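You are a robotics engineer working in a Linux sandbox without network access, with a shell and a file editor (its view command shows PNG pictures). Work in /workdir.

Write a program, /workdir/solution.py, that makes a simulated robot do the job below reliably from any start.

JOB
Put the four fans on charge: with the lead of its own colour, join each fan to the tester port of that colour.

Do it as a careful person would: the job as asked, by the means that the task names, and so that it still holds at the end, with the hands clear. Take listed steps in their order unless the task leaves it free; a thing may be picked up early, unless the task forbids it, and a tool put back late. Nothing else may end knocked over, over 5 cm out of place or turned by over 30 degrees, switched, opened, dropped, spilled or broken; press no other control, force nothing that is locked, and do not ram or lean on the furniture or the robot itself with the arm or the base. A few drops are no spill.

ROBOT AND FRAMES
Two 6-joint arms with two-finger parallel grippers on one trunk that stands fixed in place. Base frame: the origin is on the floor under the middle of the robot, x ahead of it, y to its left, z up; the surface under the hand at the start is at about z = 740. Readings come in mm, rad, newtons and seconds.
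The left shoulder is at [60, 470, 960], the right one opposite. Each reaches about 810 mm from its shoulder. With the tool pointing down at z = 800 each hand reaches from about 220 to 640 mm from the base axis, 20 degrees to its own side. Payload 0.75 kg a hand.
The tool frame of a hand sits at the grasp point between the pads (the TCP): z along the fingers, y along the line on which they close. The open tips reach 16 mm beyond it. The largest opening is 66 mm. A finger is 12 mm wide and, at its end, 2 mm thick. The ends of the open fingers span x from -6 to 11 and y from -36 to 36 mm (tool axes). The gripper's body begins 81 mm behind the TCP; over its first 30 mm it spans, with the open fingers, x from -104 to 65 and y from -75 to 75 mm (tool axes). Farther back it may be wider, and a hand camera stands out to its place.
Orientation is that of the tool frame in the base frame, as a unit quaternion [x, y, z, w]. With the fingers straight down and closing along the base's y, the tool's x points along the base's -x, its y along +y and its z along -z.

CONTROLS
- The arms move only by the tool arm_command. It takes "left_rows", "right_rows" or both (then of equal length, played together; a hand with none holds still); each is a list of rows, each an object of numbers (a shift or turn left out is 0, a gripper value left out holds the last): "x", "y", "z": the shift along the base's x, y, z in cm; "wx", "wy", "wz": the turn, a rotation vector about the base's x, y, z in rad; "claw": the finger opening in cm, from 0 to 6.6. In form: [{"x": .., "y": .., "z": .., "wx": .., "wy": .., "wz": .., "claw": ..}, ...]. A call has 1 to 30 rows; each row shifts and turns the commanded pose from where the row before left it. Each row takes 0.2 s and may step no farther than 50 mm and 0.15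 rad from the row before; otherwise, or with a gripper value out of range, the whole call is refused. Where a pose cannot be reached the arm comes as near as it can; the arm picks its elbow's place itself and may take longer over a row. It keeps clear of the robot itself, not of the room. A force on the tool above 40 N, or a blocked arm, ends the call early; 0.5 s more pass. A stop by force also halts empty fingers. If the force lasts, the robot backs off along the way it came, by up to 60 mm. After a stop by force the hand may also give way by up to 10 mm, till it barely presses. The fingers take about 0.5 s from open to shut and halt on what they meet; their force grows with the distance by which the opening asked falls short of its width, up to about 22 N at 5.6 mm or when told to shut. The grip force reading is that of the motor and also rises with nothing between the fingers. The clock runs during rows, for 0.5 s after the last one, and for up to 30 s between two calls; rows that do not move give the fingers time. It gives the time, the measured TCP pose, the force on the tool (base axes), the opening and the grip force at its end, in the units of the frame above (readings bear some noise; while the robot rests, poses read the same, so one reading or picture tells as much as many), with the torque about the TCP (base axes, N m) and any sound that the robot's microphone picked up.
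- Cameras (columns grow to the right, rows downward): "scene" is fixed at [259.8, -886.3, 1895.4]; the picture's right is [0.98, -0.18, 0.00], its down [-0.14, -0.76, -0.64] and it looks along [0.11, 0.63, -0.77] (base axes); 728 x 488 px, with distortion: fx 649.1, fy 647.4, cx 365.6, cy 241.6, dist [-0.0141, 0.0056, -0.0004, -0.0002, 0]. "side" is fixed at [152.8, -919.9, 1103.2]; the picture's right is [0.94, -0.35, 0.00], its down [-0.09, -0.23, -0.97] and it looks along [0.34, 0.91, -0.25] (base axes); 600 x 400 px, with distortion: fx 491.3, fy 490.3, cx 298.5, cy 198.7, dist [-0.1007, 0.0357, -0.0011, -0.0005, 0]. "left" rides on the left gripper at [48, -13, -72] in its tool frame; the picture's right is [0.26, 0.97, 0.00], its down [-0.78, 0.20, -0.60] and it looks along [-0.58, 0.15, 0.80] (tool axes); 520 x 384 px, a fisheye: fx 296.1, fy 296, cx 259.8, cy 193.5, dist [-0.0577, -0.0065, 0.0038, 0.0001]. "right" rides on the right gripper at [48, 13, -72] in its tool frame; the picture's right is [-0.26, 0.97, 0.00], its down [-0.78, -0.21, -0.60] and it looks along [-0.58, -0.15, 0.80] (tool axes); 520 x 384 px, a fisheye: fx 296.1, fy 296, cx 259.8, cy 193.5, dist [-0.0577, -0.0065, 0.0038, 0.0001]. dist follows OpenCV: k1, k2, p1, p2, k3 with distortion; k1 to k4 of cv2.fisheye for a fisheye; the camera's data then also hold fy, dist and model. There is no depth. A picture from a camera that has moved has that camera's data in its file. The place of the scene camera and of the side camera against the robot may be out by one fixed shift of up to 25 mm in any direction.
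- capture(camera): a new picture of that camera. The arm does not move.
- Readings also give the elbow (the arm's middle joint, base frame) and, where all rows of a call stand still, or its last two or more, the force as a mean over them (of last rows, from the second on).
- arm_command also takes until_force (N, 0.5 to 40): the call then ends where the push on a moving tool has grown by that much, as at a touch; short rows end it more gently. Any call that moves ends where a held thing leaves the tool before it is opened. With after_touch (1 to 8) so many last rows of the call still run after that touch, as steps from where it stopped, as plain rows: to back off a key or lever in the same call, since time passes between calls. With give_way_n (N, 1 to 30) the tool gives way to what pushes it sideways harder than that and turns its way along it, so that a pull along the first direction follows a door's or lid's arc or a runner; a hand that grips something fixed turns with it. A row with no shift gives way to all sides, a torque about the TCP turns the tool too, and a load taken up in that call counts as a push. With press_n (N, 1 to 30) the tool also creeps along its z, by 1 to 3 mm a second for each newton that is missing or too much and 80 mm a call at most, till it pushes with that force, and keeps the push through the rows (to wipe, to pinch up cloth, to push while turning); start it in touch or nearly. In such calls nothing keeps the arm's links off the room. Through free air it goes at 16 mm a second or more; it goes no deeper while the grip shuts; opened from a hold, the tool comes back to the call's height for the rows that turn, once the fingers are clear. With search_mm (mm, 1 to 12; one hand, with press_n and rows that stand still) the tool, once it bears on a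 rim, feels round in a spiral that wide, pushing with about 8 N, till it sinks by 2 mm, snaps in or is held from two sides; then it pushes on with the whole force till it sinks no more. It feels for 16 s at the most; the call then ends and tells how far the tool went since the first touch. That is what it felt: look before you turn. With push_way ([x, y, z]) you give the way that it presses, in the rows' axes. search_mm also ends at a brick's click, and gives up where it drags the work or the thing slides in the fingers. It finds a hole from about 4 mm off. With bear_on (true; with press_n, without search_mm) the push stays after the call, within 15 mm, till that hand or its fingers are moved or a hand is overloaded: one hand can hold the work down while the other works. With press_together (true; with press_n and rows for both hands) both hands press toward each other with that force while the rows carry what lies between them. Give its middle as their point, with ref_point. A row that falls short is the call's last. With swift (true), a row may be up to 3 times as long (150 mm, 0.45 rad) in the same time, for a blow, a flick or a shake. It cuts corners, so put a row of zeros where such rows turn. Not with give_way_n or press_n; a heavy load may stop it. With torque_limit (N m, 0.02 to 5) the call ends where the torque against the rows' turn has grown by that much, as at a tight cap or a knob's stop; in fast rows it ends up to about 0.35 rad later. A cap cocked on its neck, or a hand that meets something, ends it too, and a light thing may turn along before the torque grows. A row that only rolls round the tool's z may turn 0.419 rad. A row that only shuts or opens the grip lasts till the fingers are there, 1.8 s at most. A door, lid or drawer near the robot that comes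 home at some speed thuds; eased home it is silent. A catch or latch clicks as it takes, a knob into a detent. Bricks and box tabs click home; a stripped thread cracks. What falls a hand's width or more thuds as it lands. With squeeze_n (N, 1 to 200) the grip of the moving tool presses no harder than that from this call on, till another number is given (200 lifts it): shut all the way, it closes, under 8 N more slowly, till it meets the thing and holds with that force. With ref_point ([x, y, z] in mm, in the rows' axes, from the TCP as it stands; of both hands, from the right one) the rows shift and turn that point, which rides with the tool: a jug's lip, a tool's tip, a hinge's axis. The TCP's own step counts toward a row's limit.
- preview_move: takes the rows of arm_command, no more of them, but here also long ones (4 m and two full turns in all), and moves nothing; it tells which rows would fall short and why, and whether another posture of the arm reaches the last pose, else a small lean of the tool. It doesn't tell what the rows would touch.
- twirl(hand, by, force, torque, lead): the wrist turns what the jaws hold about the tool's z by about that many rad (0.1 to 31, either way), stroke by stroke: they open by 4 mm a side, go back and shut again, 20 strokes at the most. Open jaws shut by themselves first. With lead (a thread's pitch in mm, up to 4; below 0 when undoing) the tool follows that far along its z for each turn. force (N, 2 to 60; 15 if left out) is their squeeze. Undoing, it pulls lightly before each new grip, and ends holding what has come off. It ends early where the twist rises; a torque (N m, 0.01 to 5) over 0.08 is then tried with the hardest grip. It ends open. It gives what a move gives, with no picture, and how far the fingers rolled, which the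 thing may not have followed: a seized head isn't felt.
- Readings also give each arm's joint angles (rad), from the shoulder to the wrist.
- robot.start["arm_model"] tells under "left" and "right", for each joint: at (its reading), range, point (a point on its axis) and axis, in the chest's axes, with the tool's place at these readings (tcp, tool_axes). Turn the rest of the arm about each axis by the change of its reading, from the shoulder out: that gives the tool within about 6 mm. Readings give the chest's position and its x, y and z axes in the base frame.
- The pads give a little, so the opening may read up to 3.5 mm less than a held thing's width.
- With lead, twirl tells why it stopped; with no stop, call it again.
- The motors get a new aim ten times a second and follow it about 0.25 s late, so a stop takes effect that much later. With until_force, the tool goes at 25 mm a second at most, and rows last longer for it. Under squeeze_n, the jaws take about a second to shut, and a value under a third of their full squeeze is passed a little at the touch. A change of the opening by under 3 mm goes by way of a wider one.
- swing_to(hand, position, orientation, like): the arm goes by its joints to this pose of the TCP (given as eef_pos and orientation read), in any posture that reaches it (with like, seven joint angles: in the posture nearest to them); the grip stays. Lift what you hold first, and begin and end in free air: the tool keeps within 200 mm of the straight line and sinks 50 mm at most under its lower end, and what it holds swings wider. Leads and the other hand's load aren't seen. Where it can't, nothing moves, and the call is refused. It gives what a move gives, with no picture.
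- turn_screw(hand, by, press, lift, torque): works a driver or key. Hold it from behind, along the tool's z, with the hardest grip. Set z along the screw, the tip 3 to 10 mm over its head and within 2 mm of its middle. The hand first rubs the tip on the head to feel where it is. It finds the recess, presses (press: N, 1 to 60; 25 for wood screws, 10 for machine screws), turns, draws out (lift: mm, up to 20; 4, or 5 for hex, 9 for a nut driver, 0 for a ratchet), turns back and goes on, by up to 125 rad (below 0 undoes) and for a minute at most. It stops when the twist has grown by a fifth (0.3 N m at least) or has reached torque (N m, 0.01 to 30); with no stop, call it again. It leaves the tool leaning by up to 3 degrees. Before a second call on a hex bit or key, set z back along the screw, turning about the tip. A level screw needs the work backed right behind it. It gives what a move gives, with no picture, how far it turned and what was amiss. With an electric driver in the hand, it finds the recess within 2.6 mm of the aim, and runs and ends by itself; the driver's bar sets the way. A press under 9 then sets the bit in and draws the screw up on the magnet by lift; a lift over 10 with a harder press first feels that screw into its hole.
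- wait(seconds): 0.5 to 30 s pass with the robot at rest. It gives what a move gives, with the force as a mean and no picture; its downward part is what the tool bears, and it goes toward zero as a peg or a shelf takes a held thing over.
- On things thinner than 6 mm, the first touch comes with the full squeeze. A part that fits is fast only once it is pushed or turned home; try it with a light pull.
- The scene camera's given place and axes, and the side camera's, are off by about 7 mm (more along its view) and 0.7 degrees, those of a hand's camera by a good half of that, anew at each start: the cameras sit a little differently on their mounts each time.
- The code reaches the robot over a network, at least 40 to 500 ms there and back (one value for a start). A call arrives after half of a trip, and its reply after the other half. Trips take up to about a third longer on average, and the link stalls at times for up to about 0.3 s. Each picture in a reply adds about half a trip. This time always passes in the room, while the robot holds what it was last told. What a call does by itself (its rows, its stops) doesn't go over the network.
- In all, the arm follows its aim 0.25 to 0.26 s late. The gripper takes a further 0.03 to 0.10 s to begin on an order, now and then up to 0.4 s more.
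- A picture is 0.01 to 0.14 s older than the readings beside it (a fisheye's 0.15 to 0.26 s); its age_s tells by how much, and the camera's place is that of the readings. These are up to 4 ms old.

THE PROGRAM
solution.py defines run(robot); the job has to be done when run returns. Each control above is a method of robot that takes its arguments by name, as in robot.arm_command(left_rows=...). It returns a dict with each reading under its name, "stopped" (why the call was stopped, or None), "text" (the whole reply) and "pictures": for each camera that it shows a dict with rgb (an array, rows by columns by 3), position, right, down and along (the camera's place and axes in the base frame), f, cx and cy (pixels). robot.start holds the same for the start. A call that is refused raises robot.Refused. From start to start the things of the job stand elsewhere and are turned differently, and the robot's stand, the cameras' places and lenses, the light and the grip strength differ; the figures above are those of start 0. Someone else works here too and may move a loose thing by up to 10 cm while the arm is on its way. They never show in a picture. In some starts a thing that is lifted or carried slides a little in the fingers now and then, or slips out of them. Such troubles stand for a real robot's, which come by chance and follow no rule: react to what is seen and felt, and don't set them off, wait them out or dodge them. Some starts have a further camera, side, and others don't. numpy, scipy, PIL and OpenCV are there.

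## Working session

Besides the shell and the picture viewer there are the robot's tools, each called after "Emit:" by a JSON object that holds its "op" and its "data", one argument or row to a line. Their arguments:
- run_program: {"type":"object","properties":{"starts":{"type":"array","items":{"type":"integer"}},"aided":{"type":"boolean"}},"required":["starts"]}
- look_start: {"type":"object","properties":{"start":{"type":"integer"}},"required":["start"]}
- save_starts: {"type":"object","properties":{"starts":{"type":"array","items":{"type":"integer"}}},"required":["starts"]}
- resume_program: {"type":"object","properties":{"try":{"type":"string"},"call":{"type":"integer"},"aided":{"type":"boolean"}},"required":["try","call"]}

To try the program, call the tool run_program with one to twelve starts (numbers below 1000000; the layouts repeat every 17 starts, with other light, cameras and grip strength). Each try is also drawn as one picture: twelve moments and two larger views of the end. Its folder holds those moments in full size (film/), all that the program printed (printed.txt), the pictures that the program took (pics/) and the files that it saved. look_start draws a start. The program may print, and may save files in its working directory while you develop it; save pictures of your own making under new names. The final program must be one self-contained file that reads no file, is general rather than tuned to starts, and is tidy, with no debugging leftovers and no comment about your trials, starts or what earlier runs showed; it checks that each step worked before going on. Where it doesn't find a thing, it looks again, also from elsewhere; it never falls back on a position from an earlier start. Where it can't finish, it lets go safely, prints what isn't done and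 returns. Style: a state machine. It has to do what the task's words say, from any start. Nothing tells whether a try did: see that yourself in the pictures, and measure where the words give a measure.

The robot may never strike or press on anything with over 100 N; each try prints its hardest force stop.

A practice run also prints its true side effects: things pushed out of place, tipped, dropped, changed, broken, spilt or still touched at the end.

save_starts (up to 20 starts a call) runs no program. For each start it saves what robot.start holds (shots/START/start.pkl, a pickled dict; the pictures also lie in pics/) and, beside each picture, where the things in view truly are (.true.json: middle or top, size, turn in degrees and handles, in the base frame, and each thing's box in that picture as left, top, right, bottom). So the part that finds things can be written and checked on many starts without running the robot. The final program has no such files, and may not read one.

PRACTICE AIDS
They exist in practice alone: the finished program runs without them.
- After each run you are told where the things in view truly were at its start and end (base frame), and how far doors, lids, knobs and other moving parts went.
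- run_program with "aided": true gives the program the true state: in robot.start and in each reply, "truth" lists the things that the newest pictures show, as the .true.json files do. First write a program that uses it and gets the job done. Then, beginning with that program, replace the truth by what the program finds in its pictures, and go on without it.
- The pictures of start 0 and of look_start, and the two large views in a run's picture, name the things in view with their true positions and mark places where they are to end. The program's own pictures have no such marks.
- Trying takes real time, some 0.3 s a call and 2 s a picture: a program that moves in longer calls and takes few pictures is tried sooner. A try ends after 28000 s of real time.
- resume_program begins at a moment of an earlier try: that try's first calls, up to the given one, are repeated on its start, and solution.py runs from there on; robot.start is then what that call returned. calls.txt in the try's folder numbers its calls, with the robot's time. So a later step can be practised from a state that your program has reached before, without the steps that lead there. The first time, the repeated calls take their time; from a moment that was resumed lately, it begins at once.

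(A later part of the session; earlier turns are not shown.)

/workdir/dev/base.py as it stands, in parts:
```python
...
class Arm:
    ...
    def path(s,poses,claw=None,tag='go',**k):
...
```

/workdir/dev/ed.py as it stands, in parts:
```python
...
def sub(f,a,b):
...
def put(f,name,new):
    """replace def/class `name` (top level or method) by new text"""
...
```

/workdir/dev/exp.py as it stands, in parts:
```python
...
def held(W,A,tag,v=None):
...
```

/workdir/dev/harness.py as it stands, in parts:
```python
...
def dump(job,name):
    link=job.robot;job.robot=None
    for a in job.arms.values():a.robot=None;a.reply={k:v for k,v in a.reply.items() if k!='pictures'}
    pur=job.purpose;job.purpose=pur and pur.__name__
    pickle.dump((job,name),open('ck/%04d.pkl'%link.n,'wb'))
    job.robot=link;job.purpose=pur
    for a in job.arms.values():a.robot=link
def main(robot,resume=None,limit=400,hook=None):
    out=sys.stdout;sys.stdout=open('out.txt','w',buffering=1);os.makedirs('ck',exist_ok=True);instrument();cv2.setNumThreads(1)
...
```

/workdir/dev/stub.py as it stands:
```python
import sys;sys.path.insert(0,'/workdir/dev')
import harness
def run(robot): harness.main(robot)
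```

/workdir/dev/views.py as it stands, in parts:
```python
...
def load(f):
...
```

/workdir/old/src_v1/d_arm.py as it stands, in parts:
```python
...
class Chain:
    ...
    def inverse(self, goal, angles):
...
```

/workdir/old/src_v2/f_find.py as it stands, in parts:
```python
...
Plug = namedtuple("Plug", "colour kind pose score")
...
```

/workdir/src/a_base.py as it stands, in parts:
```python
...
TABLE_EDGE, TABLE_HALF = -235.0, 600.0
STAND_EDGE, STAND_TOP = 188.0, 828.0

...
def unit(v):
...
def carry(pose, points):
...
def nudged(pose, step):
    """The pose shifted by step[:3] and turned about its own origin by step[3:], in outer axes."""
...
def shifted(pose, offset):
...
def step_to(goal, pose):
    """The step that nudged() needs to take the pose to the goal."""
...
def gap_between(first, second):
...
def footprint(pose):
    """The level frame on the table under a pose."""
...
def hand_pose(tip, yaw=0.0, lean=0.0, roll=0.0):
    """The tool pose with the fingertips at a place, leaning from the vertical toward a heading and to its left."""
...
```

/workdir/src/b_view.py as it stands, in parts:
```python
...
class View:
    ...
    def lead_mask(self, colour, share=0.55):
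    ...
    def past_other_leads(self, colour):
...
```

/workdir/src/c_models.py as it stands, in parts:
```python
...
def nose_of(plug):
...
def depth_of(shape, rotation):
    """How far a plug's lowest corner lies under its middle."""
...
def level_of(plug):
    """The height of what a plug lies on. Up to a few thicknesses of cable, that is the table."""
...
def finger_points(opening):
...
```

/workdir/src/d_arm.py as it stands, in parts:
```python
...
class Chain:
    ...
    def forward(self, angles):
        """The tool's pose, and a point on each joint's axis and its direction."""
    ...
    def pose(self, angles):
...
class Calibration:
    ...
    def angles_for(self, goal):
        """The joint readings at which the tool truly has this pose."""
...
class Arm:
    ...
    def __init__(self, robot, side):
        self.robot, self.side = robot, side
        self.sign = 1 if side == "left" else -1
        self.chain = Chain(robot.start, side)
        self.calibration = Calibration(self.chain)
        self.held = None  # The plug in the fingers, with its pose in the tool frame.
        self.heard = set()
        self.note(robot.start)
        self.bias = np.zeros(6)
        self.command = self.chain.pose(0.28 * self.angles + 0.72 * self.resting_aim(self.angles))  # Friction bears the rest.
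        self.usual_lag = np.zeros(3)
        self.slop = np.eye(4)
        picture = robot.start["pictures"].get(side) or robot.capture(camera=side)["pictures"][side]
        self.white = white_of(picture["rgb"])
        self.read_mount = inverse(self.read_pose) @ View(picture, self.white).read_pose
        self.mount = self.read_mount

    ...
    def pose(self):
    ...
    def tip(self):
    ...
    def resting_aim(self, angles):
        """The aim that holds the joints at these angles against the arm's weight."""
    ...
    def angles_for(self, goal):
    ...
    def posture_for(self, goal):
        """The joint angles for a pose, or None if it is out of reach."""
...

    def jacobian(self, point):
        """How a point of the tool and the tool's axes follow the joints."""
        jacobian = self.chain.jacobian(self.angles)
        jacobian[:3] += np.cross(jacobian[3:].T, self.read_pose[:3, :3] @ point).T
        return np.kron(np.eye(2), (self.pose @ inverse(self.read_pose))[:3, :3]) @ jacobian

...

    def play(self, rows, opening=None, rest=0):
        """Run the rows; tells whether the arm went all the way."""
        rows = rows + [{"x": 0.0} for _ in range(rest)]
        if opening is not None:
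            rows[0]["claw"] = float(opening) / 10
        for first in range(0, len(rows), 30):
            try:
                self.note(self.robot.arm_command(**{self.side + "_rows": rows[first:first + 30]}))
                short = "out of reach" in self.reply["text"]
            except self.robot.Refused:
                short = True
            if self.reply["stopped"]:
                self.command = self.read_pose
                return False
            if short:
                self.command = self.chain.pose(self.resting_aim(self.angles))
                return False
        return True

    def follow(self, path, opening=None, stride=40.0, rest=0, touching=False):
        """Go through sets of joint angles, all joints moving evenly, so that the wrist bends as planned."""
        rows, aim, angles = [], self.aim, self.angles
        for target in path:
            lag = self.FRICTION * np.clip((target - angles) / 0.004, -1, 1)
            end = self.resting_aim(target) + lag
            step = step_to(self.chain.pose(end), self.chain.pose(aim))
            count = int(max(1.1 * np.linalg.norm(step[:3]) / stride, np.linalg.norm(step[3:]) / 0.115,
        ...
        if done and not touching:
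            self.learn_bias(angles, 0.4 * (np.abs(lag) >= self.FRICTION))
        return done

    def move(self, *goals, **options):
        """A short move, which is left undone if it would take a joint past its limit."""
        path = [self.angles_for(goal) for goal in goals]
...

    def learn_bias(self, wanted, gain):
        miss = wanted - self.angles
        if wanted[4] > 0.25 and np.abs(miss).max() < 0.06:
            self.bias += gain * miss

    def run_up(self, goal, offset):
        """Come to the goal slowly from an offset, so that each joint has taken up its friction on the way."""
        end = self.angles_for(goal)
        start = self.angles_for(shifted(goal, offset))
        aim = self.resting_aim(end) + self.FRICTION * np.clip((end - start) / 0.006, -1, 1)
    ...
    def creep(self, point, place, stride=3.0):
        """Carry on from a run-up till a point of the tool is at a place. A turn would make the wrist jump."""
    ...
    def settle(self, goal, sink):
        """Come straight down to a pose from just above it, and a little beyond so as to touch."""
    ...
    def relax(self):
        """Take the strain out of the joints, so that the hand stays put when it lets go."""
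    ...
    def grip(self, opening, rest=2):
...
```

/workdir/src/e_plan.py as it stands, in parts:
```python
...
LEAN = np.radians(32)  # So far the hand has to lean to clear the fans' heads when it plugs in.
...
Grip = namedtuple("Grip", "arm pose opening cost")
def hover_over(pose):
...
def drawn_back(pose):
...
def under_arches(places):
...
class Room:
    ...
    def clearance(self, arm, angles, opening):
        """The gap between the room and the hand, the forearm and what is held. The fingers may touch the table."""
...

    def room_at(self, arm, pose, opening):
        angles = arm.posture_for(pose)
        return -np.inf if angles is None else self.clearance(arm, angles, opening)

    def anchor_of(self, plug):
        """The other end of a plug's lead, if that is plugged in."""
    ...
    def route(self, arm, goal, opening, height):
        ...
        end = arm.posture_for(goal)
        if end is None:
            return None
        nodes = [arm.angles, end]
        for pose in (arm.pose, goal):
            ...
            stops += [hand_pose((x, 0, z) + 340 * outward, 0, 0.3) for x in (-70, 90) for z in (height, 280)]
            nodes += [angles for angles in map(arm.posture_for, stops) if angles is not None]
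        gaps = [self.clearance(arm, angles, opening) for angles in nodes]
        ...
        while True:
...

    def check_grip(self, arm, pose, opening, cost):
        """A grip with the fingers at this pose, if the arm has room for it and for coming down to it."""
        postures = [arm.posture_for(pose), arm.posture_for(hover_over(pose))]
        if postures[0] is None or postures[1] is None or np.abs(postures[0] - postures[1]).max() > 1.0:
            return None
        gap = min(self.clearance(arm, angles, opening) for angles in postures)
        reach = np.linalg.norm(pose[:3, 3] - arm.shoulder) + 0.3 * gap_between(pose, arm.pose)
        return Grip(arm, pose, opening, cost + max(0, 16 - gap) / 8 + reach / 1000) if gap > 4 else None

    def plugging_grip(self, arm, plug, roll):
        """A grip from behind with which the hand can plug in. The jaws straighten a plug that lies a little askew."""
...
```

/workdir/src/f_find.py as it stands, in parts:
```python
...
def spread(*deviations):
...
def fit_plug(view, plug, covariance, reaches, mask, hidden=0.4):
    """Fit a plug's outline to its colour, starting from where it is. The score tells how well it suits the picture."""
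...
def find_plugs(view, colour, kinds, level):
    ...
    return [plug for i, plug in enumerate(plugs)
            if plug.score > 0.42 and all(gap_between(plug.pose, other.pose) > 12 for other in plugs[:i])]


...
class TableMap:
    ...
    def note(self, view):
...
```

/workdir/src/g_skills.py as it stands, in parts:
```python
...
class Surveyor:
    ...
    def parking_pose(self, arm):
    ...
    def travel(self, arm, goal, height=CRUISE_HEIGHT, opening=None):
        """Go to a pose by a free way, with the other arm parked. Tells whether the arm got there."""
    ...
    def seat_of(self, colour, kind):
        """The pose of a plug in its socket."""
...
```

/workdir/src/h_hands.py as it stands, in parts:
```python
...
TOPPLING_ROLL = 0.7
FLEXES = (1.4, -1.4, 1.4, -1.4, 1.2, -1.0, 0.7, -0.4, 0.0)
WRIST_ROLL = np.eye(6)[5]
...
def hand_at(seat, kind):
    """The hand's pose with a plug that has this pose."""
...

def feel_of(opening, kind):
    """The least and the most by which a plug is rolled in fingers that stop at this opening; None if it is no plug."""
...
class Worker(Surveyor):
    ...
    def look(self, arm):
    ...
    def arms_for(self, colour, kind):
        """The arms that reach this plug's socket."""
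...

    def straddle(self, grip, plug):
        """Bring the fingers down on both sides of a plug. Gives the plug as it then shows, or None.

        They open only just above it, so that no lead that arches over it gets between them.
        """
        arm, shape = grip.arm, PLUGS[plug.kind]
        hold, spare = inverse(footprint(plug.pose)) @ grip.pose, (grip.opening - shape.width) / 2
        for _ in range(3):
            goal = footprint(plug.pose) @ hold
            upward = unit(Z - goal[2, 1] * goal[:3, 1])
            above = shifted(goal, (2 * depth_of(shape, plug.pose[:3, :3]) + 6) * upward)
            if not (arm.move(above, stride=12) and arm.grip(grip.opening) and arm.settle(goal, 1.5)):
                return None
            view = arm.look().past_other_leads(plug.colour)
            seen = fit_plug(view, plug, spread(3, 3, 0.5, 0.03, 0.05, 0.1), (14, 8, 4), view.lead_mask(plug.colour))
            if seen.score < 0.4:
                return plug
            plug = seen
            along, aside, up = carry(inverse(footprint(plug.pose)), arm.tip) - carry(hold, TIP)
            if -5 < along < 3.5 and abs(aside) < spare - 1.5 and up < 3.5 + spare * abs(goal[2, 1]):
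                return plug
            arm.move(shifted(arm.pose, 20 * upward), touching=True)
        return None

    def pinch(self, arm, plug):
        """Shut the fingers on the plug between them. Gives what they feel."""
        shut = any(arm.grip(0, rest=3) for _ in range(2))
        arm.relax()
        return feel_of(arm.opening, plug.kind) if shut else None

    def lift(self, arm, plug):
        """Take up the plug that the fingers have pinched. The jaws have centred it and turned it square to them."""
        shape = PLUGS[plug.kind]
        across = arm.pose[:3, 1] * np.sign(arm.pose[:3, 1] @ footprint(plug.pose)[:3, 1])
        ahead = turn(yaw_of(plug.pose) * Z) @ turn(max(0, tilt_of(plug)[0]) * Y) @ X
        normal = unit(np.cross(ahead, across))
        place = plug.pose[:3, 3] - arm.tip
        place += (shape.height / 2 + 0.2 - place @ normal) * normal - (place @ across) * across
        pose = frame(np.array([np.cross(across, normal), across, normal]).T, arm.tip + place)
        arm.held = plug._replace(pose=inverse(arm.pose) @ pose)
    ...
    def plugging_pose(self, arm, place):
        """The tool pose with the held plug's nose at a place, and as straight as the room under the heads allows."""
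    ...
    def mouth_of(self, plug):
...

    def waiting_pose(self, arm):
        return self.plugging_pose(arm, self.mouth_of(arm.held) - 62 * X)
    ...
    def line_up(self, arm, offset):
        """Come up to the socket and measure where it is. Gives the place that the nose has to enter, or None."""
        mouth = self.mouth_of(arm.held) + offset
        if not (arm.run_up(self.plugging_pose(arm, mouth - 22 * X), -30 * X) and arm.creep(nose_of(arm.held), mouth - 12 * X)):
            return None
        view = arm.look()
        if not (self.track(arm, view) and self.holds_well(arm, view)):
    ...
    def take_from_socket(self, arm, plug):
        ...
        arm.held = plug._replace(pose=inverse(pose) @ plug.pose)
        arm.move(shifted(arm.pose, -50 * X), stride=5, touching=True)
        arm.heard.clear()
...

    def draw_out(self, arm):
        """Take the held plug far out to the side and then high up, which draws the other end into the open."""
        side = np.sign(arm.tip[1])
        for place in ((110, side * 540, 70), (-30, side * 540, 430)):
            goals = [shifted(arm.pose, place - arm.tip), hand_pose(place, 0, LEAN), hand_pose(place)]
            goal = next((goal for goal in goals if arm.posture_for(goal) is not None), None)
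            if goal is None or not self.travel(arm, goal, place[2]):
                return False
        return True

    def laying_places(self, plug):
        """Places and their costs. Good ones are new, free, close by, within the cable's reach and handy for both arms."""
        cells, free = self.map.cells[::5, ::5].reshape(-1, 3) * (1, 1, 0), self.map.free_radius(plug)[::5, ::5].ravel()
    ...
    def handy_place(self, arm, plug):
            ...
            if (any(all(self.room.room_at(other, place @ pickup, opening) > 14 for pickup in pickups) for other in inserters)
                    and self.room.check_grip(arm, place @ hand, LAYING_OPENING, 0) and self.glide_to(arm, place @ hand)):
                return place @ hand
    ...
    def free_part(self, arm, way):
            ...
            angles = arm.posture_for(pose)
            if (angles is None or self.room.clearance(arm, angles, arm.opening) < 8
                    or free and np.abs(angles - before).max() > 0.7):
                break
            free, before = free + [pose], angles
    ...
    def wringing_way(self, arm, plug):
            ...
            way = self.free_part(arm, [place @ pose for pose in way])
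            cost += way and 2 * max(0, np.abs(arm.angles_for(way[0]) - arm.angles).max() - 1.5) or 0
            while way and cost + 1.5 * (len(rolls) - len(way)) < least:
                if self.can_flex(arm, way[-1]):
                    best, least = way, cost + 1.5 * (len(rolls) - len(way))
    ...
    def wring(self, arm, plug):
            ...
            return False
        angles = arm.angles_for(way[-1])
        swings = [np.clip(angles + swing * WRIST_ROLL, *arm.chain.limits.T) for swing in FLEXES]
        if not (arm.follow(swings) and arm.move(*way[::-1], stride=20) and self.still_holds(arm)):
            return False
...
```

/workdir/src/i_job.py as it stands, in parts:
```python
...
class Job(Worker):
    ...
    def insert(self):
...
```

```bash
cd /workdir && rm -rf old/src_v7 && cp -r src old/src_v7 && cp dev/stub.py solution.py && cat > /tmp/e1.py <<'E'
import sys;sys.path.insert(0,'/workdir/dev')
from ed import *
# --- arm: re-sync, refusals
sub('d_arm.py',"""        self.heard = set()
        self.note(robot.start)""","""        self.heard = set()
        self.refused = []  # Postures at which the robot would meet itself.
        self.note(robot.start)""")
put('d_arm.py','play','''
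    def play(self, rows, opening=None, rest=0):
        """Run the rows; tells whether the arm went all the way. If not, the robot now aims at where the arm is."""
        rows = rows + [{"x": 0.0} for _ in range(rest)]
        if opening is not None:
            rows[0]["claw"] = float(opening) / 10
        for first in range(0, len(rows), 30):
            try:
                self.note(self.robot.arm_command(**{self.side + "_rows": rows[first:first + 30]}))
                short = "out of reach" in self.reply["text"]
            except self.robot.Refused:
                short = True
            if short or self.reply["stopped"]:
                self.bias = np.zeros(6)
                self.command = self.read_pose if self.reply["stopped"] else self.chain.pose(self.resting_aim(self.angles))
                return False
        return True
''')
sub('d_arm.py',"""            self.learn_bias(angles, 0.4 * (np.abs(lag) >= self.FRICTION))
        return done
""","""            self.learn_bias(angles, 0.4 * (np.abs(lag) >= self.FRICTION))
        if not (done or self.reply["stopped"]):
            self.refused += [self.angles, angles]
        return done
""")
put('d_arm.py','learn_bias','''
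    def learn_bias(self, wanted, gain):
        """Learn from a miss in free air. A large one shows that the robot aims elsewhere than was thought."""
        miss = step_to(self.chain.pose(wanted), self.read_pose)
        if np.linalg.norm(miss[:3]) > 15 or np.linalg.norm(miss[3:]) > 0.08:
            self.command = nudged(self.command, -miss)
        elif wanted[4] > 0.25:
            self.bias = np.clip(self.bias + gain * (wanted - self.angles), -0.03, 0.03)
''')
sub('d_arm.py','''    def jacobian(self, point):
        """How a point''','''    def balks_at(self, angles):
        return any(np.abs(angles - refused)[:3].max() < 0.12 for refused in self.refused)

    def jacobian(self, point):
        """How a point''')
# --- room
put('e_plan.py','room_at','''
    def room_at(self, arm, pose, opening):
        angles = arm.posture_for(pose)
        return -np.inf if angles is None or arm.balks_at(angles) else self.clearance(arm, angles, opening)
''')
sub('e_plan.py',"""        if end is None:
            return None
        nodes = [arm.angles, end]""","""        if end is None or self.clearance(arm, end, opening) < -3:
            return None
        nodes = [arm.angles, end]""")
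sub('e_plan.py',"""            nodes += [angles for angles in map(arm.posture_for, stops) if angles is not None]""",
"""            nodes += [angles for angles in map(arm.posture_for, stops) if not (angles is None or arm.balks_at(angles))]""")
put('e_plan.py','check_grip','''
    def check_grip(self, arm, pose, opening, cost):
        """A grip with the fingers at this pose, if the arm has room for it and for coming down to it."""
        low, high = arm.posture_for(pose), arm.posture_for(hover_over(pose))
        if low is None or high is None or np.abs(high - low).max() > 1.0 or arm.balks_at(high):
            return None
        gap = min(self.clearance(arm, angles, opening) for angles in (low, high))
        reach = np.linalg.norm(pose[:3, 3] - arm.shoulder) + 0.3 * gap_between(pose, arm.pose)
        return Grip(arm, pose, opening, cost + max(0, 16 - gap) / 8 + reach / 1000) if gap > 4 else None
''')
# --- hands
put('h_hands.py','waiting_pose','''
    def stand_off(self, plug):
        """How far before its socket a plug can wait: the hand's camera has to stay off the robot's stand."""
        return np.clip(self.mouth_of(plug)[0] - self.room.stand_edge - 135, 32, 62)

    def waiting_pose(self, arm):
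        return self.plugging_pose(arm, self.mouth_of(arm.held) - self.stand_off(arm.held) * X)
''')
sub('h_hands.py',"""        mouth = self.mouth_of(arm.held) + offset
        if not (arm.run_up(self.plugging_pose(arm, mouth - 22 * X), -30 * X) and arm.creep(nose_of(arm.held), mouth - 12 * X)):
            return None
""","""        mouth, run = self.mouth_of(arm.held) + offset, min(30, self.stand_off(arm.held) - 22)
        if not (arm.run_up(self.plugging_pose(arm, mouth - 22 * X), -run * X)
                and arm.creep(nose_of(arm.held), mouth - 12 * X)):
            return None
""")
sub('h_hands.py',"arm.move(shifted(arm.pose, -50 * X), stride=5, touching=True)","arm.move(shifted(arm.pose, -self.stand_off(plug) * X), stride=5, touching=True)")
put('h_hands.py','straddle','''
    def straddle(self, grip, plug):
        """Bring the fingers down on both sides of a plug. Gives the plug as it then shows, or None.

        They open only just above it, so that no lead that arches over it gets between them.
        """
        arm, shape = grip.arm, PLUGS[plug.kind]
        upward = upward_of(grip.pose)
        rise = max(0, level_of(plug) - carry(grip.pose, finger_points(grip.opening))[:, 2].min() - 0.5) / upward[2]
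        hold, spare = inverse(footprint(plug.pose)) @ shifted(grip.pose, rise * upward), (grip.opening - shape.width) / 2
        for _ in range(3):
            goal = footprint(plug.pose) @ hold
            above = shifted(goal, (2 * depth_of(shape, plug.pose[:3, :3]) + 6 - rise) * upward)
            if not (arm.move(above, stride=12) and arm.grip(grip.opening) and arm.settle(goal, 1.2)):
                return None
            view = arm.look().past_other_leads(plug.colour)
            seen = fit_plug(view, plug, spread(3, 3, 0.5, 0.03, 0.05, 0.1), (14, 8, 4), view.lead_mask(plug.colour))
            if seen.score < 0.4:
                return plug
            plug = seen
            along, aside, up = carry(inverse(footprint(plug.pose)), arm.tip) - carry(hold, TIP)
            if -5 < along < 3.5 and abs(aside) < spare - 1.5 and up < 3.5:
                return plug
            arm.move(shifted(arm.pose, 20 * upward), touching=True)
        return None
''')
put('h_hands.py','pinch','''
    def pinch(self, arm, plug):
        """Shut the fingers on the plug between them; a rolled hand sinks as its lower finger leaves the table.

        Gives what the fingers feel.
        """
        loose = PLUGS[plug.kind].width + 3
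        sink = (arm.opening - loose) / 2 * abs(arm.pose[2, 1])
        if sink > 1.2 and arm.grip(loose):
            arm.settle(shifted(arm.pose, -sink * upward_of(arm.pose)), 0.5)
        arm.relax()
        shut = any(arm.grip(0, rest=3) for _ in range(2))
        arm.relax()
        return feel_of(arm.opening, plug.kind) if shut else None
''')
sub('h_hands.py','''def feel_of(opening, kind):''','''def upward_of(pose):
    """The steepest way up that keeps midway between the fingers."""
    return unit(Z - pose[2, 1] * pose[:3, 1])


def feel_of(opening, kind):''')
put('h_hands.py','draw_out','''
    def draw_out(self, arm):
        """Take the held plug far out to the side and then high up, which draws the other end into the open."""
        y = np.sign(arm.tip[1]) * 540
        for xs, z in (((110, 60), 70), ((40, -30), 430)):
            goals = [goal for place in ((x, y, z) for x in xs)
                     for goal in (shifted(arm.pose, place - arm.tip), hand_pose(place, 0, LEAN), hand_pose(place))]
            goal = next((goal for goal in goals if self.room.room_at(arm, goal, arm.opening) > 12), None)
            if goal is None or not self.travel(arm, goal, z):
                return False
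        return True
''')
sub('h_hands.py',"""            if (angles is None or self.room.clearance(arm, angles, arm.opening) < 8
                    or free and np.abs(angles - before).max() > 0.7):
                break""","""            if self.room.room_at(arm, pose, arm.opening) < 8 or free and np.abs(angles - before).max() > 0.7:
                break""")
# --- wring
sub('h_hands.py',"FLEXES = (1.4, -1.4, 1.4, -1.4, 1.2, -1.0, 0.7, -0.4, 0.0)","FLEXES = 0.45 + np.linspace(1.3, 0, 14) * (-1) ** np.arange(14)  # Nose up, in line with the drooping cable.")
sub('h_hands.py',"""            cost += way and 2 * max(0, np.abs(arm.angles_for(way[0]) - arm.angles).max() - 1.5) or 0
""","""            if way:
                cost += 2 * max(0, np.abs(arm.angles_for(way[0]) - arm.angles).max() - 1.5)
""")
put('h_hands.py','can_flex','''
    def flexing_postures(self, arm, pose):
        """Postures that swing the hand at a pose to and fro about its own axis, less and less."""
        angles = arm.angles_for(pose)
        nose_up = np.sign(np.cross(arm.chain.forward(angles)[2][5], (pose @ arm.held.pose)[:3, 0])[2])
        return angles + nose_up * FLEXES[:, None] * WRIST_ROLL

    def can_flex(self, arm, pose):
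        swings = self.flexing_postures(arm, pose)
        return (all(map(arm.chain.allows, swings[4:6])) and not under_arches(pose[:3, 3] - 150 * pose[:3, 2])
                and all(self.room.clearance(arm, angles, arm.opening) > 8 for angles in np.linspace(*swings[:2], 7)))
''')
sub('h_hands.py',"""        angles = arm.angles_for(way[-1])
        swings = [np.clip(angles + swing * WRIST_ROLL, *arm.chain.limits.T) for swing in FLEXES]
""","""        swings = np.clip(self.flexing_postures(arm, way[-1]), *arm.chain.limits.T)
""")
sub('f_find.py',"""            if plug.score > 0.42 and all(gap_between(plug.pose, other.pose) > 12 for other in plugs[:i])]""",
"""            if plug.score > 0.42 and plug.pose[0, 3] > TABLE_EDGE + 10
            and all(gap_between(plug.pose, other.pose) > 12 for other in plugs[:i])]""")
E
python3 /tmp/e1.py && cat > dev/t36.py <<'E'
import sys;sys.path.insert(0,'/workdir/dev')
from lib import *
for run in ('042_start74','042_start73'):
  job,name=pickle.load(open(sorted(glob.glob('/workdir/runs/%s/ck/*.pkl'%run))[3],'rb'))
  for a in job.arms.values():a.refused=[]
  for kind in PLUGS:
    for c in HUES:
      for arm in job.arms_for(c,kind):
        arm.held=Plug(c,kind,inverse(hand_at(np.eye(4),kind)))
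        w=job.waiting_pose(arm);seat=hand_at(job.seat_of(c,kind),kind)
        r=[job.room.room_at(arm,w,15)];so=job.stand_off(arm.held)
        arm.held=None;r.append(job.room.room_at(arm,drawn_back(seat),28));r.append(job.room.room_at(arm,seat,28))
        print(run,c,kind,arm.side,so,np.round(r,1),carry(w,TIP))
  for arm in job.arms.values():
    print([round(job.room.room_at(arm,hand_pose((x,arm.sign*y,z),arm.sign*yaw,lean),66)) if arm.posture_for(hand_pose((x,arm.sign*y,z),arm.sign*yaw,lean)) is not None else None for (x,y,z),yaw,lean in CALIBRATION_VIEWS],job.room.room_at(arm,job.parking_pose(arm),66))
E
python3 dev/t36.py
```

```text
042_start74 green wide left 36.84011860880105 [ 4.  25.2  8. ] [-61.84 125.    26.2 ]
042_start74 purple wide left 36.84011860880105 [ 4.  25.2  8. ] [-61.84  42.    26.2 ]
042_start74 purple wide right 36.84011860880105 [ 4.  25.2  8. ] [-61.84  42.    26.2 ]
042_start74 blue wide left 36.84011860880105 [ 4.  25.2  8. ] [-61.84 -42.    26.2 ]
042_start74 blue wide right 36.84011860880105 [ 4.  25.2  8. ] [-61.84 -42.    26.2 ]
042_start74 yellow wide left 36.84011860880105 [ 4.  25.2  8. ] [ -61.84 -125.     26.2 ]
042_start74 yellow wide right 36.84011860880105 [ 4.  25.2  8. ] [ -61.84 -125.     26.2 ]
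042_start74 green narrow left 62.0 [50.6 24.9  8. ] [-17.5  53.  126.6]
042_start74 purple narrow left 62.0 [50.6 24.9  8. ] [-17.5 159.  126.6]
042_start74 blue narrow right 62.0 [50.6 24.9  8. ] [ -17.5 -159.   126.6]
042_start74 yellow narrow left 62.0 [50.6 24.9  8. ] [-17.5 -53.  126.6]
042_start74 yellow narrow right 62.0 [50.6 24.9  8. ] [-17.5 -53.  126.6]
[58, 59, 84] 177.56087657848215
[58, 59, 84] 227.65988128018998
042_start73 green wide left 62.0 [61.9 25.2  8. ] [-87.  125.   26.2]
042_start73 purple wide left 62.0 [61.9 25.2  8. ] [-87.   42.   26.2]
042_start73 purple wide right 62.0 [61.8 25.2  8. ] [-87.   42.   26.2]
042_start73 blue wide left 62.0 [61.8 25.2  8. ] [-87.  -42.   26.2]
042_start73 blue wide right 62.0 [61.8 25.2  8. ] [-87.  -42.   26.2]
042_start73 yellow wide right 62.0 [61.8 25.2  8. ] [ -87.  -125.    26.2]
042_start73 green narrow left 62.0 [50.6 24.9  8. ] [-17.5  53.  126.6]
042_start73 purple narrow left 62.0 [50.6 24.9  8. ] [-17.5 159.  126.6]
042_start73 blue narrow right 62.0 [50.6 24.9  8. ] [ -17.5 -159.   126.6]
042_start73 yellow narrow right 62.0 [50.6 24.9  8. ] [-17.5 -53.  126.6]
[95, 59, 101] 237.70952614682864
[95, 59, 101] 227.65933580477198
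```

```bash
cd /workdir && python3 - <<'E'
import sys;sys.path.insert(0,'/workdir/dev')
from ed import *
sub('a_base.py',"STAND_EDGE, STAND_TOP = 188.0, 828.0","STAND_EDGE, STAND_TOP = 178.0, 828.0")
sub('h_hands.py',"self.room.stand_edge - 135, 32, 62)","self.room.stand_edge - 145, 32, 62)")
sub('/workdir/dev/harness.py',"        for a in job.arms.values():a.robot=link\n        state=getattr","        for a in job.arms.values():a.robot=link;a.__dict__.setdefault('refused',[])\n        state=getattr")
E
python3 -c "
import sys;sys.path.insert(0,'dev');import harness"
```

```text
(no output)
```

Emit:
{"op": "run_program", "data": {
  "starts": [91,82,83,84,85,86,87,88]
}}

```text
start 91: the program ran to its end; ended at 936 s after 545 calls; force stops 0; side effects: none; picture: runs/044_start91/film.png
truly, at the start (base frame, mm): purple lead middle [404.0, 399.0, 742.0]; purple wide plug middle [511.0, 414.0, 744.0], turned -72.0 degrees; purple narrow plug middle [525.0, 368.0, 744.0], turned -72.0 degrees; green lead middle [296.0, 319.0, 742.0]; green wide plug middle [407.0, 370.0, 744.0], turned -77.0 degrees; green narrow plug middle [417.0, 323.0, 744.0], turned -77.0 degrees; yellow lead middle [272.0, -277.0, 742.0]; yellow wide plug middle [370.0, -205.0, 744.0], turned -64.0 degrees; yellow narrow plug middle [389.0, -249.0, 744.0], turned -65.0 degrees; blue lead middle [334.0, -341.0, 742.0]; blue wide plug middle [453.0, -317.0, 744.0], turned -90.0 degrees; blue narrow plug middle [452.0, -365.0, 744.0], turned -90.0 degrees; hand fan middle [455.0, -109.0, 898.0], turned -90.0 degrees; hand fan middle [455.0, -3.0, 898.0], turned -90.0 degrees; hand fan middle [455.0, 209.0, 898.0], turned -90.0 degrees; hand fan middle [455.0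, 103.0, 898.0], turned -90.0 degrees
truly, at the end (base frame, mm): purple lead middle [285.0, 173.0, 815.0]; purple wide plug middle [347.0, 92.0, 771.0], turned -90.0 degrees; purple narrow plug middle [412.0, 209.0, 871.0], turned 90.0 degrees; green lead middle [283.0, 160.0, 817.0]; green wide plug middle [348.0, 175.0, 771.0], turned -90.0 degrees; green narrow plug middle [411.0, 105.0, 870.0], turned -94.0 degrees; yellow lead middle [308.0, 7.0, 791.0]; yellow wide plug middle [347.0, -75.0, 771.0], turned -90.0 degrees; yellow narrow plug middle [412.0, -3.0, 870.0], turned -90.0 degrees; blue lead middle [288.0, -87.0, 784.0]; blue wide plug middle [348.0, 8.0, 771.0], turned -90.0 degrees; blue narrow plug middle [411.0, -109.0, 871.0], turned -90.0 degrees; hand fan middle [455.0, 209.0, 898.0], turned -90.0 degrees; hand fan middle [455.0, 103.0, 898.0], turned -90.0 degrees; hand fan middle [455.0, -109.0, 898.0], turned -90.0 degrees
seated 8 t=936 sb=9.7

start 82: the program ran to its end; ended at 495 s after 298 calls; force stops 0; side effects: none; picture: runs/044_start82/film.png
truly, at the start (base frame, mm): purple lead middle [515.0, 378.0, 742.0]; purple wide plug middle [624.0, 325.0, 744.0], turned -127.0 degrees; purple narrow plug middle [594.0, 287.0, 744.0], turned -127.0 degrees; green lead middle [324.0, 237.0, 742.0]; green wide plug middle [444.0, 218.0, 744.0], turned -110.0 degrees; green narrow plug middle [426.0, 173.0, 744.0], turned -110.0 degrees; yellow lead middle [468.0, -303.0, 742.0]; yellow wide plug middle [592.0, -302.0, 744.0], turned -125.0 degrees; yellow narrow plug middle [564.0, -341.0, 744.0], turned -125.0 degrees; blue lead middle [330.0, -458.0, 742.0]; blue wide plug middle [443.0, -414.0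, 744.0], turned -80.0 degrees; blue narrow plug middle [450.0, -461.0, 744.0], turned -80.0 degrees; hand fan middle [555.0, 109.0, 898.0], turned -90.0 degrees; hand fan middle [555.0, -209.0, 898.0], turned -90.0 degrees; hand fan middle [555.0, 3.0, 898.0], turned -90.0 degrees; hand fan middle [555.0, -103.0, 898.0], turned -90.0 degrees
truly, at the end (base frame, mm): purple lead middle [391.0, 60.0, 823.0]; purple wide plug middle [447.0, -8.0, 771.0], turned -89.0 degrees; purple narrow plug middle [511.0, 110.0, 870.0], turned 89.0 degrees; green lead middle [381.0, 35.0, 835.0]; green wide plug middle [447.0, 75.0, 771.0], turned -90.0 degrees; green narrow plug middle [511.0, 3.0, 870.0], turned -90.0 degrees; yellow lead middle [391.0, -171.0, 842.0]; yellow wide plug middle [447.0, -175.0, 771.0], turned -90.0 degrees; yellow narrow plug middle [512.0, -103.0, 871.0], turned -90.0 degrees; blue lead middle [383.0, -178.0, 786.0]; blue wide plug middle [447.0, -92.0, 771.0], turned -90.0 degrees; blue narrow plug middle [512.0, -209.0, 871.0], turned -90.0 degrees; hand fan middle [555.0, -209.0, 898.0], turned -90.0 degrees; hand fan middle [555.0, 109.0, 898.0], turned -90.0 degrees; hand fan middle [555.0, -103.0, 898.0], turned -90.0 degrees
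seated 8 t=494 sb=2.0

start 83: the program ran to its end; ended at 575 s after 332 calls; force stops 0; side effects: none; picture: runs/044_start83/film.png
truly, at the start (base frame, mm): purple lead middle [506.0, 472.0, 742.0]; purple wide plug middle [617.0, 423.0, 744.0], turned -125.0 degrees; purple narrow plug middle [588.0, 384.0, 744.0], turned -125.0 degrees; green lead middle [279.0, 433.0, 742.0]; green wide plug middle [399.0, 413.0, 744.0], turned -111.0 degrees; green narrow plug middle [381.0, 369.0, 744.0], turned -111.0 degrees; yellow lead middle [492.0, -270.0, 743.0]; yellow wide plug middle [574.0, -179.0, 744.0], turned -55.0 degrees; yellow narrow plug middle [601.0, -219.0, 744.0], turned -54.0 degrees; blue lead middle [466.0, -262.0, 744.0]; blue wide plug middle [587.0, -265.0, 745.0], turned -105.0 degrees; blue narrow plug middle [574.0, -315.0, 745.0], turned -98.0 degrees; hand fan middle [555.0, -59.0, 898.0], turned -90.0 degrees; hand fan middle [555.0, 47.0, 898.0], turned -90.0 degrees; hand fan middle [555.0, 153.0, 898.0], turned -90.0 degrees; hand fan middle [555.0, 259.0, 898.0], turned -90.0 degrees
truly, at the end (base frame, mm): purple lead middle [401.0, 204.0, 822.0]; purple wide plug middle [447.0, 142.0, 771.0], turned -90.0 degrees; purple narrow plug middle [511.0, 259.0, 871.0], turned 90.0 degrees; green lead middle [381.0, 179.0, 836.0]; green wide plug middle [447.0, 225.0, 770.0], turned -90.0 degrees; green narrow plug middle [511.0, 153.0, 870.0], turned -90.0 degrees; yellow lead middle [372.0, 9.0, 822.0]; yellow wide plug middle [448.0, -25.0, 771.0], turned -90.0 degrees; yellow narrow plug middle [511.0, 47.0, 871.0], turned -90.0 degrees; blue lead middle [396.0, -43.0, 782.0]; blue wide plug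 middle [447.0, 58.0, 771.0], turned -89.0 degrees; blue narrow plug middle [511.0, -59.0, 871.0], turned -90.0 degrees; hand fan middle [555.0, 259.0, 898.0], turned -90.0 degrees; hand fan middle [555.0, 153.0, 898.0], turned -90.0 degrees
seated 8 t=575 sb=2.0

start 84: the program ran to its end; ended at 517 s after 309 calls; force stops 0; side effects: none; picture: runs/044_start84/film.png
truly, at the start (base frame, mm): purple lead middle [429.0, 430.0, 742.0]; purple wide plug middle [549.0, 450.0, 744.0], turned -92.0 degrees; purple narrow plug middle [546.0, 402.0, 744.0], turned -92.0 degrees; green lead middle [303.0, 234.0, 742.0]; green wide plug middle [400.0, 307.0, 744.0], turned -64.0 degrees; green narrow plug middle [420.0, 264.0, 744.0], turned -64.0 degrees; yellow lead middle [312.0, -225.0, 742.0]; yellow wide plug middle [432.0, -243.0, 744.0], turned -110.0 degrees; yellow narrow plug middle [415.0, -288.0, 744.0], turned -110.0 degrees; blue lead middle [512.0, -391.0, 742.0]; blue wide plug middle [591.0, -299.0, 744.0], turned -52.0 degrees; blue narrow plug middle [619.0, -337.0, 744.0], turned -52.0 degrees; hand fan middle [555.0, 159.0, 898.0], turned -90.0 degrees; hand fan middle [555.0, 53.0, 898.0], turned -90.0 degrees; hand fan middle [555.0, -159.0, 898.0], turned -90.0 degrees; hand fan middle [555.0, -53.0, 898.0], turned -90.0 degrees
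truly, at the end (base frame, mm): purple lead middle [389.0, 137.0, 808.0]; purple wide plug middle [447.0, 42.0, 771.0], turned -90.0 degrees; purple narrow plug middle [511.0, 160.0, 871.0], turned 90.0 degrees; green lead middle [382.0, 70.0, 827.0]; green wide plug middle [448.0, 125.0, 771.0], turned -90.0 degrees; green narrow plug middle [512.0, 53.0, 871.0], turned -90.0 degrees; yellow lead middle [384.0, -54.0, 801.0]; yellow wide plug middle [447.0, -125.0, 771.0], turned -90.0 degrees; yellow narrow plug middle [511.0, -53.0, 869.0], turned -91.0 degrees; blue lead middle [388.0, -140.0, 786.0]; blue wide plug middle [448.0, -42.0, 771.0], turned -90.0 degrees; blue narrow plug middle [510.0, -159.0, 870.0], turned -91.0 degrees; hand fan middle [555.0, -159.0, 898.0], turned -90.0 degrees; hand fan middle [555.0, 159.0, 898.0], turned -90.0 degrees; hand fan middle [555.0, -53.0, 898.0], turned -90.0 degrees
seated 8 t=517 sb=0.7

start 85: the program ran to its end; ended at 837 s after 435 calls; force stops 0; side effects: none; picture: runs/044_start85/film.png
truly, at the start (base frame, mm): purple lead middle [317.0, 387.0, 742.0]; purple wide plug middle [434.0, 418.0, 744.0], turned -86.0 degrees; purple narrow plug middle [436.0, 370.0, 744.0], turned -86.0 degrees; green lead middle [428.0, 239.0, 742.0]; green wide plug middle [514.0, 325.0, 744.0], turned -56.0 degrees; green narrow plug middle [540.0, 285.0, 744.0], turned -56.0 degrees; yellow lead middle [291.0, -244.0, 742.0]; yellow wide plug middle [370.0, -151.0, 744.0], turned -52.0 degrees; yellow narrow plug middle [399.0, -190.0, 744.0], turned -52.0 degrees; blue lead middle [512.0, -359.0, 742.0]; blue wide plug middle [629.0, -393.0, 744.0], turned -118.0 degrees; blue narrow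 plug middle [606.0, -435.0, 744.0], turned -118.0 degrees; hand fan middle [555.0, 159.0, 898.0], turned -90.0 degrees; hand fan middle [555.0, 53.0, 898.0], turned -90.0 degrees; hand fan middle [555.0, -53.0, 898.0], turned -90.0 degrees; hand fan middle [555.0, -159.0, 898.0], turned -90.0 degrees
truly, at the end (base frame, mm): purple lead middle [394.0, 136.0, 781.0]; purple wide plug middle [447.0, 42.0, 771.0], turned -90.0 degrees; purple narrow plug middle [510.0, 159.0, 871.0], turned 89.0 degrees; green lead middle [427.0, 122.0, 794.0]; green wide plug middle [447.0, 125.0, 771.0], turned -90.0 degrees; green narrow plug middle [511.0, 53.0, 871.0], turned -90.0 degrees; yellow lead middle [391.0, -73.0, 786.0]; yellow wide plug middle [446.0, -125.0, 771.0], turned -91.0 degrees; yellow narrow plug middle [512.0, -53.0, 871.0], turned -90.0 degrees; blue lead middle [385.0, -134.0, 789.0]; blue wide plug middle [448.0, -42.0, 771.0], turned -90.0 degrees; blue narrow plug middle [511.0, -159.0, 871.0], turned -91.0 degrees; hand fan middle [555.0, -159.0, 898.0], turned -90.0 degrees; hand fan middle [555.0, 159.0, 898.0], turned -90.0 degrees; hand fan middle [555.0, -53.0, 898.0], turned -90.0 degrees
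seated 8 t=836 sb=3.4

start 86: the program ran to its end; ended at 496 s after 282 calls; force stops 0; side effects: none; picture: runs/044_start86/film.png
truly, at the start (base frame, mm): purple lead middle [278.0, 438.0, 742.0]; purple wide plug middle [398.0, 459.0, 744.0], turned -91.0 degrees; purple narrow plug middle [395.0, 411.0, 744.0], turned -91.0 degrees; green lead middle [601.0, 107.0, 743.0]; green wide plug middle [608.0, 232.0, 744.0], turned -47.0 degrees; green narrow plug middle [632.0, 193.0, 744.0], turned -52.0 degrees; yellow lead middle [266.0, -92.0, 741.0]; yellow wide plug middle [387.0, -107.0, 744.0], turned -109.0 degrees; yellow narrow plug middle [370.0, -152.0, 744.0], turned -109.0 degrees; blue lead middle [456.0, -389.0, 742.0]; blue wide plug middle [551.0, -314.0, 744.0], turned -63.0 degrees; blue narrow plug middle [572.0, -357.0, 744.0], turned -63.0 degrees; hand fan middle [555.0, 209.0, 898.0], turned -90.0 degrees; hand fan middle [555.0, 103.0, 898.0], turned -90.0 degrees; hand fan middle [555.0, -109.0, 898.0], turned -90.0 degrees; hand fan middle [555.0, -3.0, 898.0], turned -90.0 degrees
truly, at the end (base frame, mm): purple lead middle [401.0, 185.0, 793.0]; purple wide plug middle [447.0, 92.0, 771.0], turned -90.0 degrees; purple narrow plug middle [510.0, 209.0, 870.0], turned -90.0 degrees; green lead middle [601.0, 107.0, 743.0]; green wide plug middle [608.0, 232.0, 744.0], turned -47.0 degrees; green narrow plug middle [632.0, 193.0, 744.0], turned -52.0 degrees; yellow lead middle [394.0, -18.0, 787.0]; yellow wide plug middle [448.0, -75.0, 771.0], turned -90.0 degrees; yellow narrow plug middle [512.0, -3.0, 871.0], turned -90.0 degrees; blue lead middle [383.0, -83.0, 789.0]; blue wide plug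 middle [447.0, 8.0, 771.0], turned -90.0 degrees; blue narrow plug middle [511.0, -108.0, 870.0], turned -90.0 degrees; hand fan middle [555.0, 209.0, 898.0], turned -90.0 degrees; hand fan middle [555.0, 103.0, 898.0], turned -90.0 degrees; hand fan middle [555.0, -109.0, 898.0], turned -90.0 degrees
seated 6 t=496 sb=25.5

start 87: the program ran to its end; ended at 613 s after 341 calls; force stops 0; side effects: none; picture: runs/044_start87/film.png
truly, at the start (base frame, mm): purple lead middle [334.0, 394.0, 742.0]; purple wide plug middle [415.0, 485.0, 744.0], turned -53.0 degrees; purple narrow plug middle [443.0, 446.0, 744.0], turned -53.0 degrees; green lead middle [535.0, 348.0, 742.0]; green wide plug middle [634.0, 294.0, 744.0], turned -115.0 degrees; green narrow plug middle [612.0, 251.0, 744.0], turned -115.0 degrees; yellow lead middle [315.0, -213.0, 742.0]; yellow wide plug middle [424.0, -159.0, 744.0], turned -75.0 degrees; yellow narrow plug middle [435.0, -206.0, 744.0], turned -75.0 degrees; blue lead middle [477.0, -435.0, 742.0]; blue wide plug middle [554.0, -341.0, 744.0], turned -51.0 degrees; blue narrow plug middle [583.0, -379.0, 744.0], turned -51.0 degrees; hand fan middle [555.0, -109.0, 898.0], turned -90.0 degrees; hand fan middle [555.0, -3.0, 898.0], turned -90.0 degrees; hand fan middle [555.0, 209.0, 898.0], turned -90.0 degrees; hand fan middle [555.0, 103.0, 898.0], turned -90.0 degrees
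truly, at the end (base frame, mm): purple lead middle [392.0, 191.0, 795.0]; purple wide plug middle [447.0, 92.0, 771.0], turned -90.0 degrees; purple narrow plug middle [511.0, 209.0, 870.0], turned 90.0 degrees; green lead middle [401.0, 112.0, 795.0]; green wide plug middle [447.0, 175.0, 771.0], turned -90.0 degrees; green narrow plug middle [512.0, 103.0, 871.0], turned -90.0 degrees; yellow lead middle [384.0, -4.0, 801.0]; yellow wide plug middle [448.0, -75.0, 771.0], turned -90.0 degrees; yellow narrow plug middle [511.0, -3.0, 869.0], turned -90.0 degrees; blue lead middle [387.0, -89.0, 788.0]; blue wide plug middle [447.0, 8.0, 771.0], turned -90.0 degrees; blue narrow plug middle [511.0, -109.0, 871.0], turned -90.0 degrees; hand fan middle [555.0, 209.0, 898.0], turned -90.0 degrees; hand fan middle [555.0, -109.0, 898.0], turned -90.0 degrees; hand fan middle [555.0, 103.0, 898.0], turned -90.0 degrees
seated 8 t=613 sb=1.2

start 88: the program ran to its end; ended at 726 s after 425 calls; force stops 0; side effects: none; picture: runs/044_start88/film.png
truly, at the start (base frame, mm): purple lead middle [402.0, 535.0, 742.0]; purple wide plug middle [516.0, 491.0, 744.0], turned -122.0 degrees; purple narrow plug middle [489.0, 451.0, 744.0], turned -122.0 degrees; green lead middle [565.0, 321.0, 743.0]; green wide plug middle [631.0, 259.0, 744.0], turned -114.0 degrees; green narrow plug middle [611.0, 216.0, 744.0], turned -114.0 degrees; yellow lead middle [382.0, -181.0, 742.0]; yellow wide plug middle [502.0, -198.0, 744.0], turned -103.0 degrees; yellow narrow plug middle [493.0, -212.0, 744.0], turned -102.0 degrees; blue lead middle [454.0, -292.0, 742.0]; blue wide plug middle [564.0, -344.0, 744.0], turned -125.0 degrees; blue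 narrow plug middle [535.0, -381.0, 744.0], turned -128.0 degrees; hand fan middle [555.0, -109.0, 898.0], turned -90.0 degrees; hand fan middle [555.0, -3.0, 898.0], turned -90.0 degrees; hand fan middle [555.0, 103.0, 898.0], turned -90.0 degrees; hand fan middle [555.0, 209.0, 898.0], turned -90.0 degrees
truly, at the end (base frame, mm): purple lead middle [400.0, 194.0, 787.0]; purple wide plug middle [447.0, 92.0, 770.0], turned -90.0 degrees; purple narrow plug middle [511.0, 209.0, 871.0], turned 91.0 degrees; green lead middle [414.0, 196.0, 795.0]; green wide plug middle [448.0, 175.0, 771.0], turned 90.0 degrees; green narrow plug middle [511.0, 103.0, 870.0], turned -90.0 degrees; yellow lead middle [385.0, -3.0, 803.0]; yellow wide plug middle [447.0, -75.0, 771.0], turned -90.0 degrees; yellow narrow plug middle [511.0, -3.0, 870.0], turned -91.0 degrees; blue lead middle [388.0, -88.0, 788.0]; blue wide plug middle [448.0, 8.0, 771.0], turned -90.0 degrees; blue narrow plug middle [512.0, -109.0, 871.0], turned -90.0 degrees; hand fan middle [555.0, 209.0, 898.0], turned -90.0 degrees; hand fan middle [555.0, 103.0, 898.0], turned -90.0 degrees; hand fan middle [555.0, -109.0, 898.0], turned -90.0 degrees
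seated 8 t=726 sb=4.2
```

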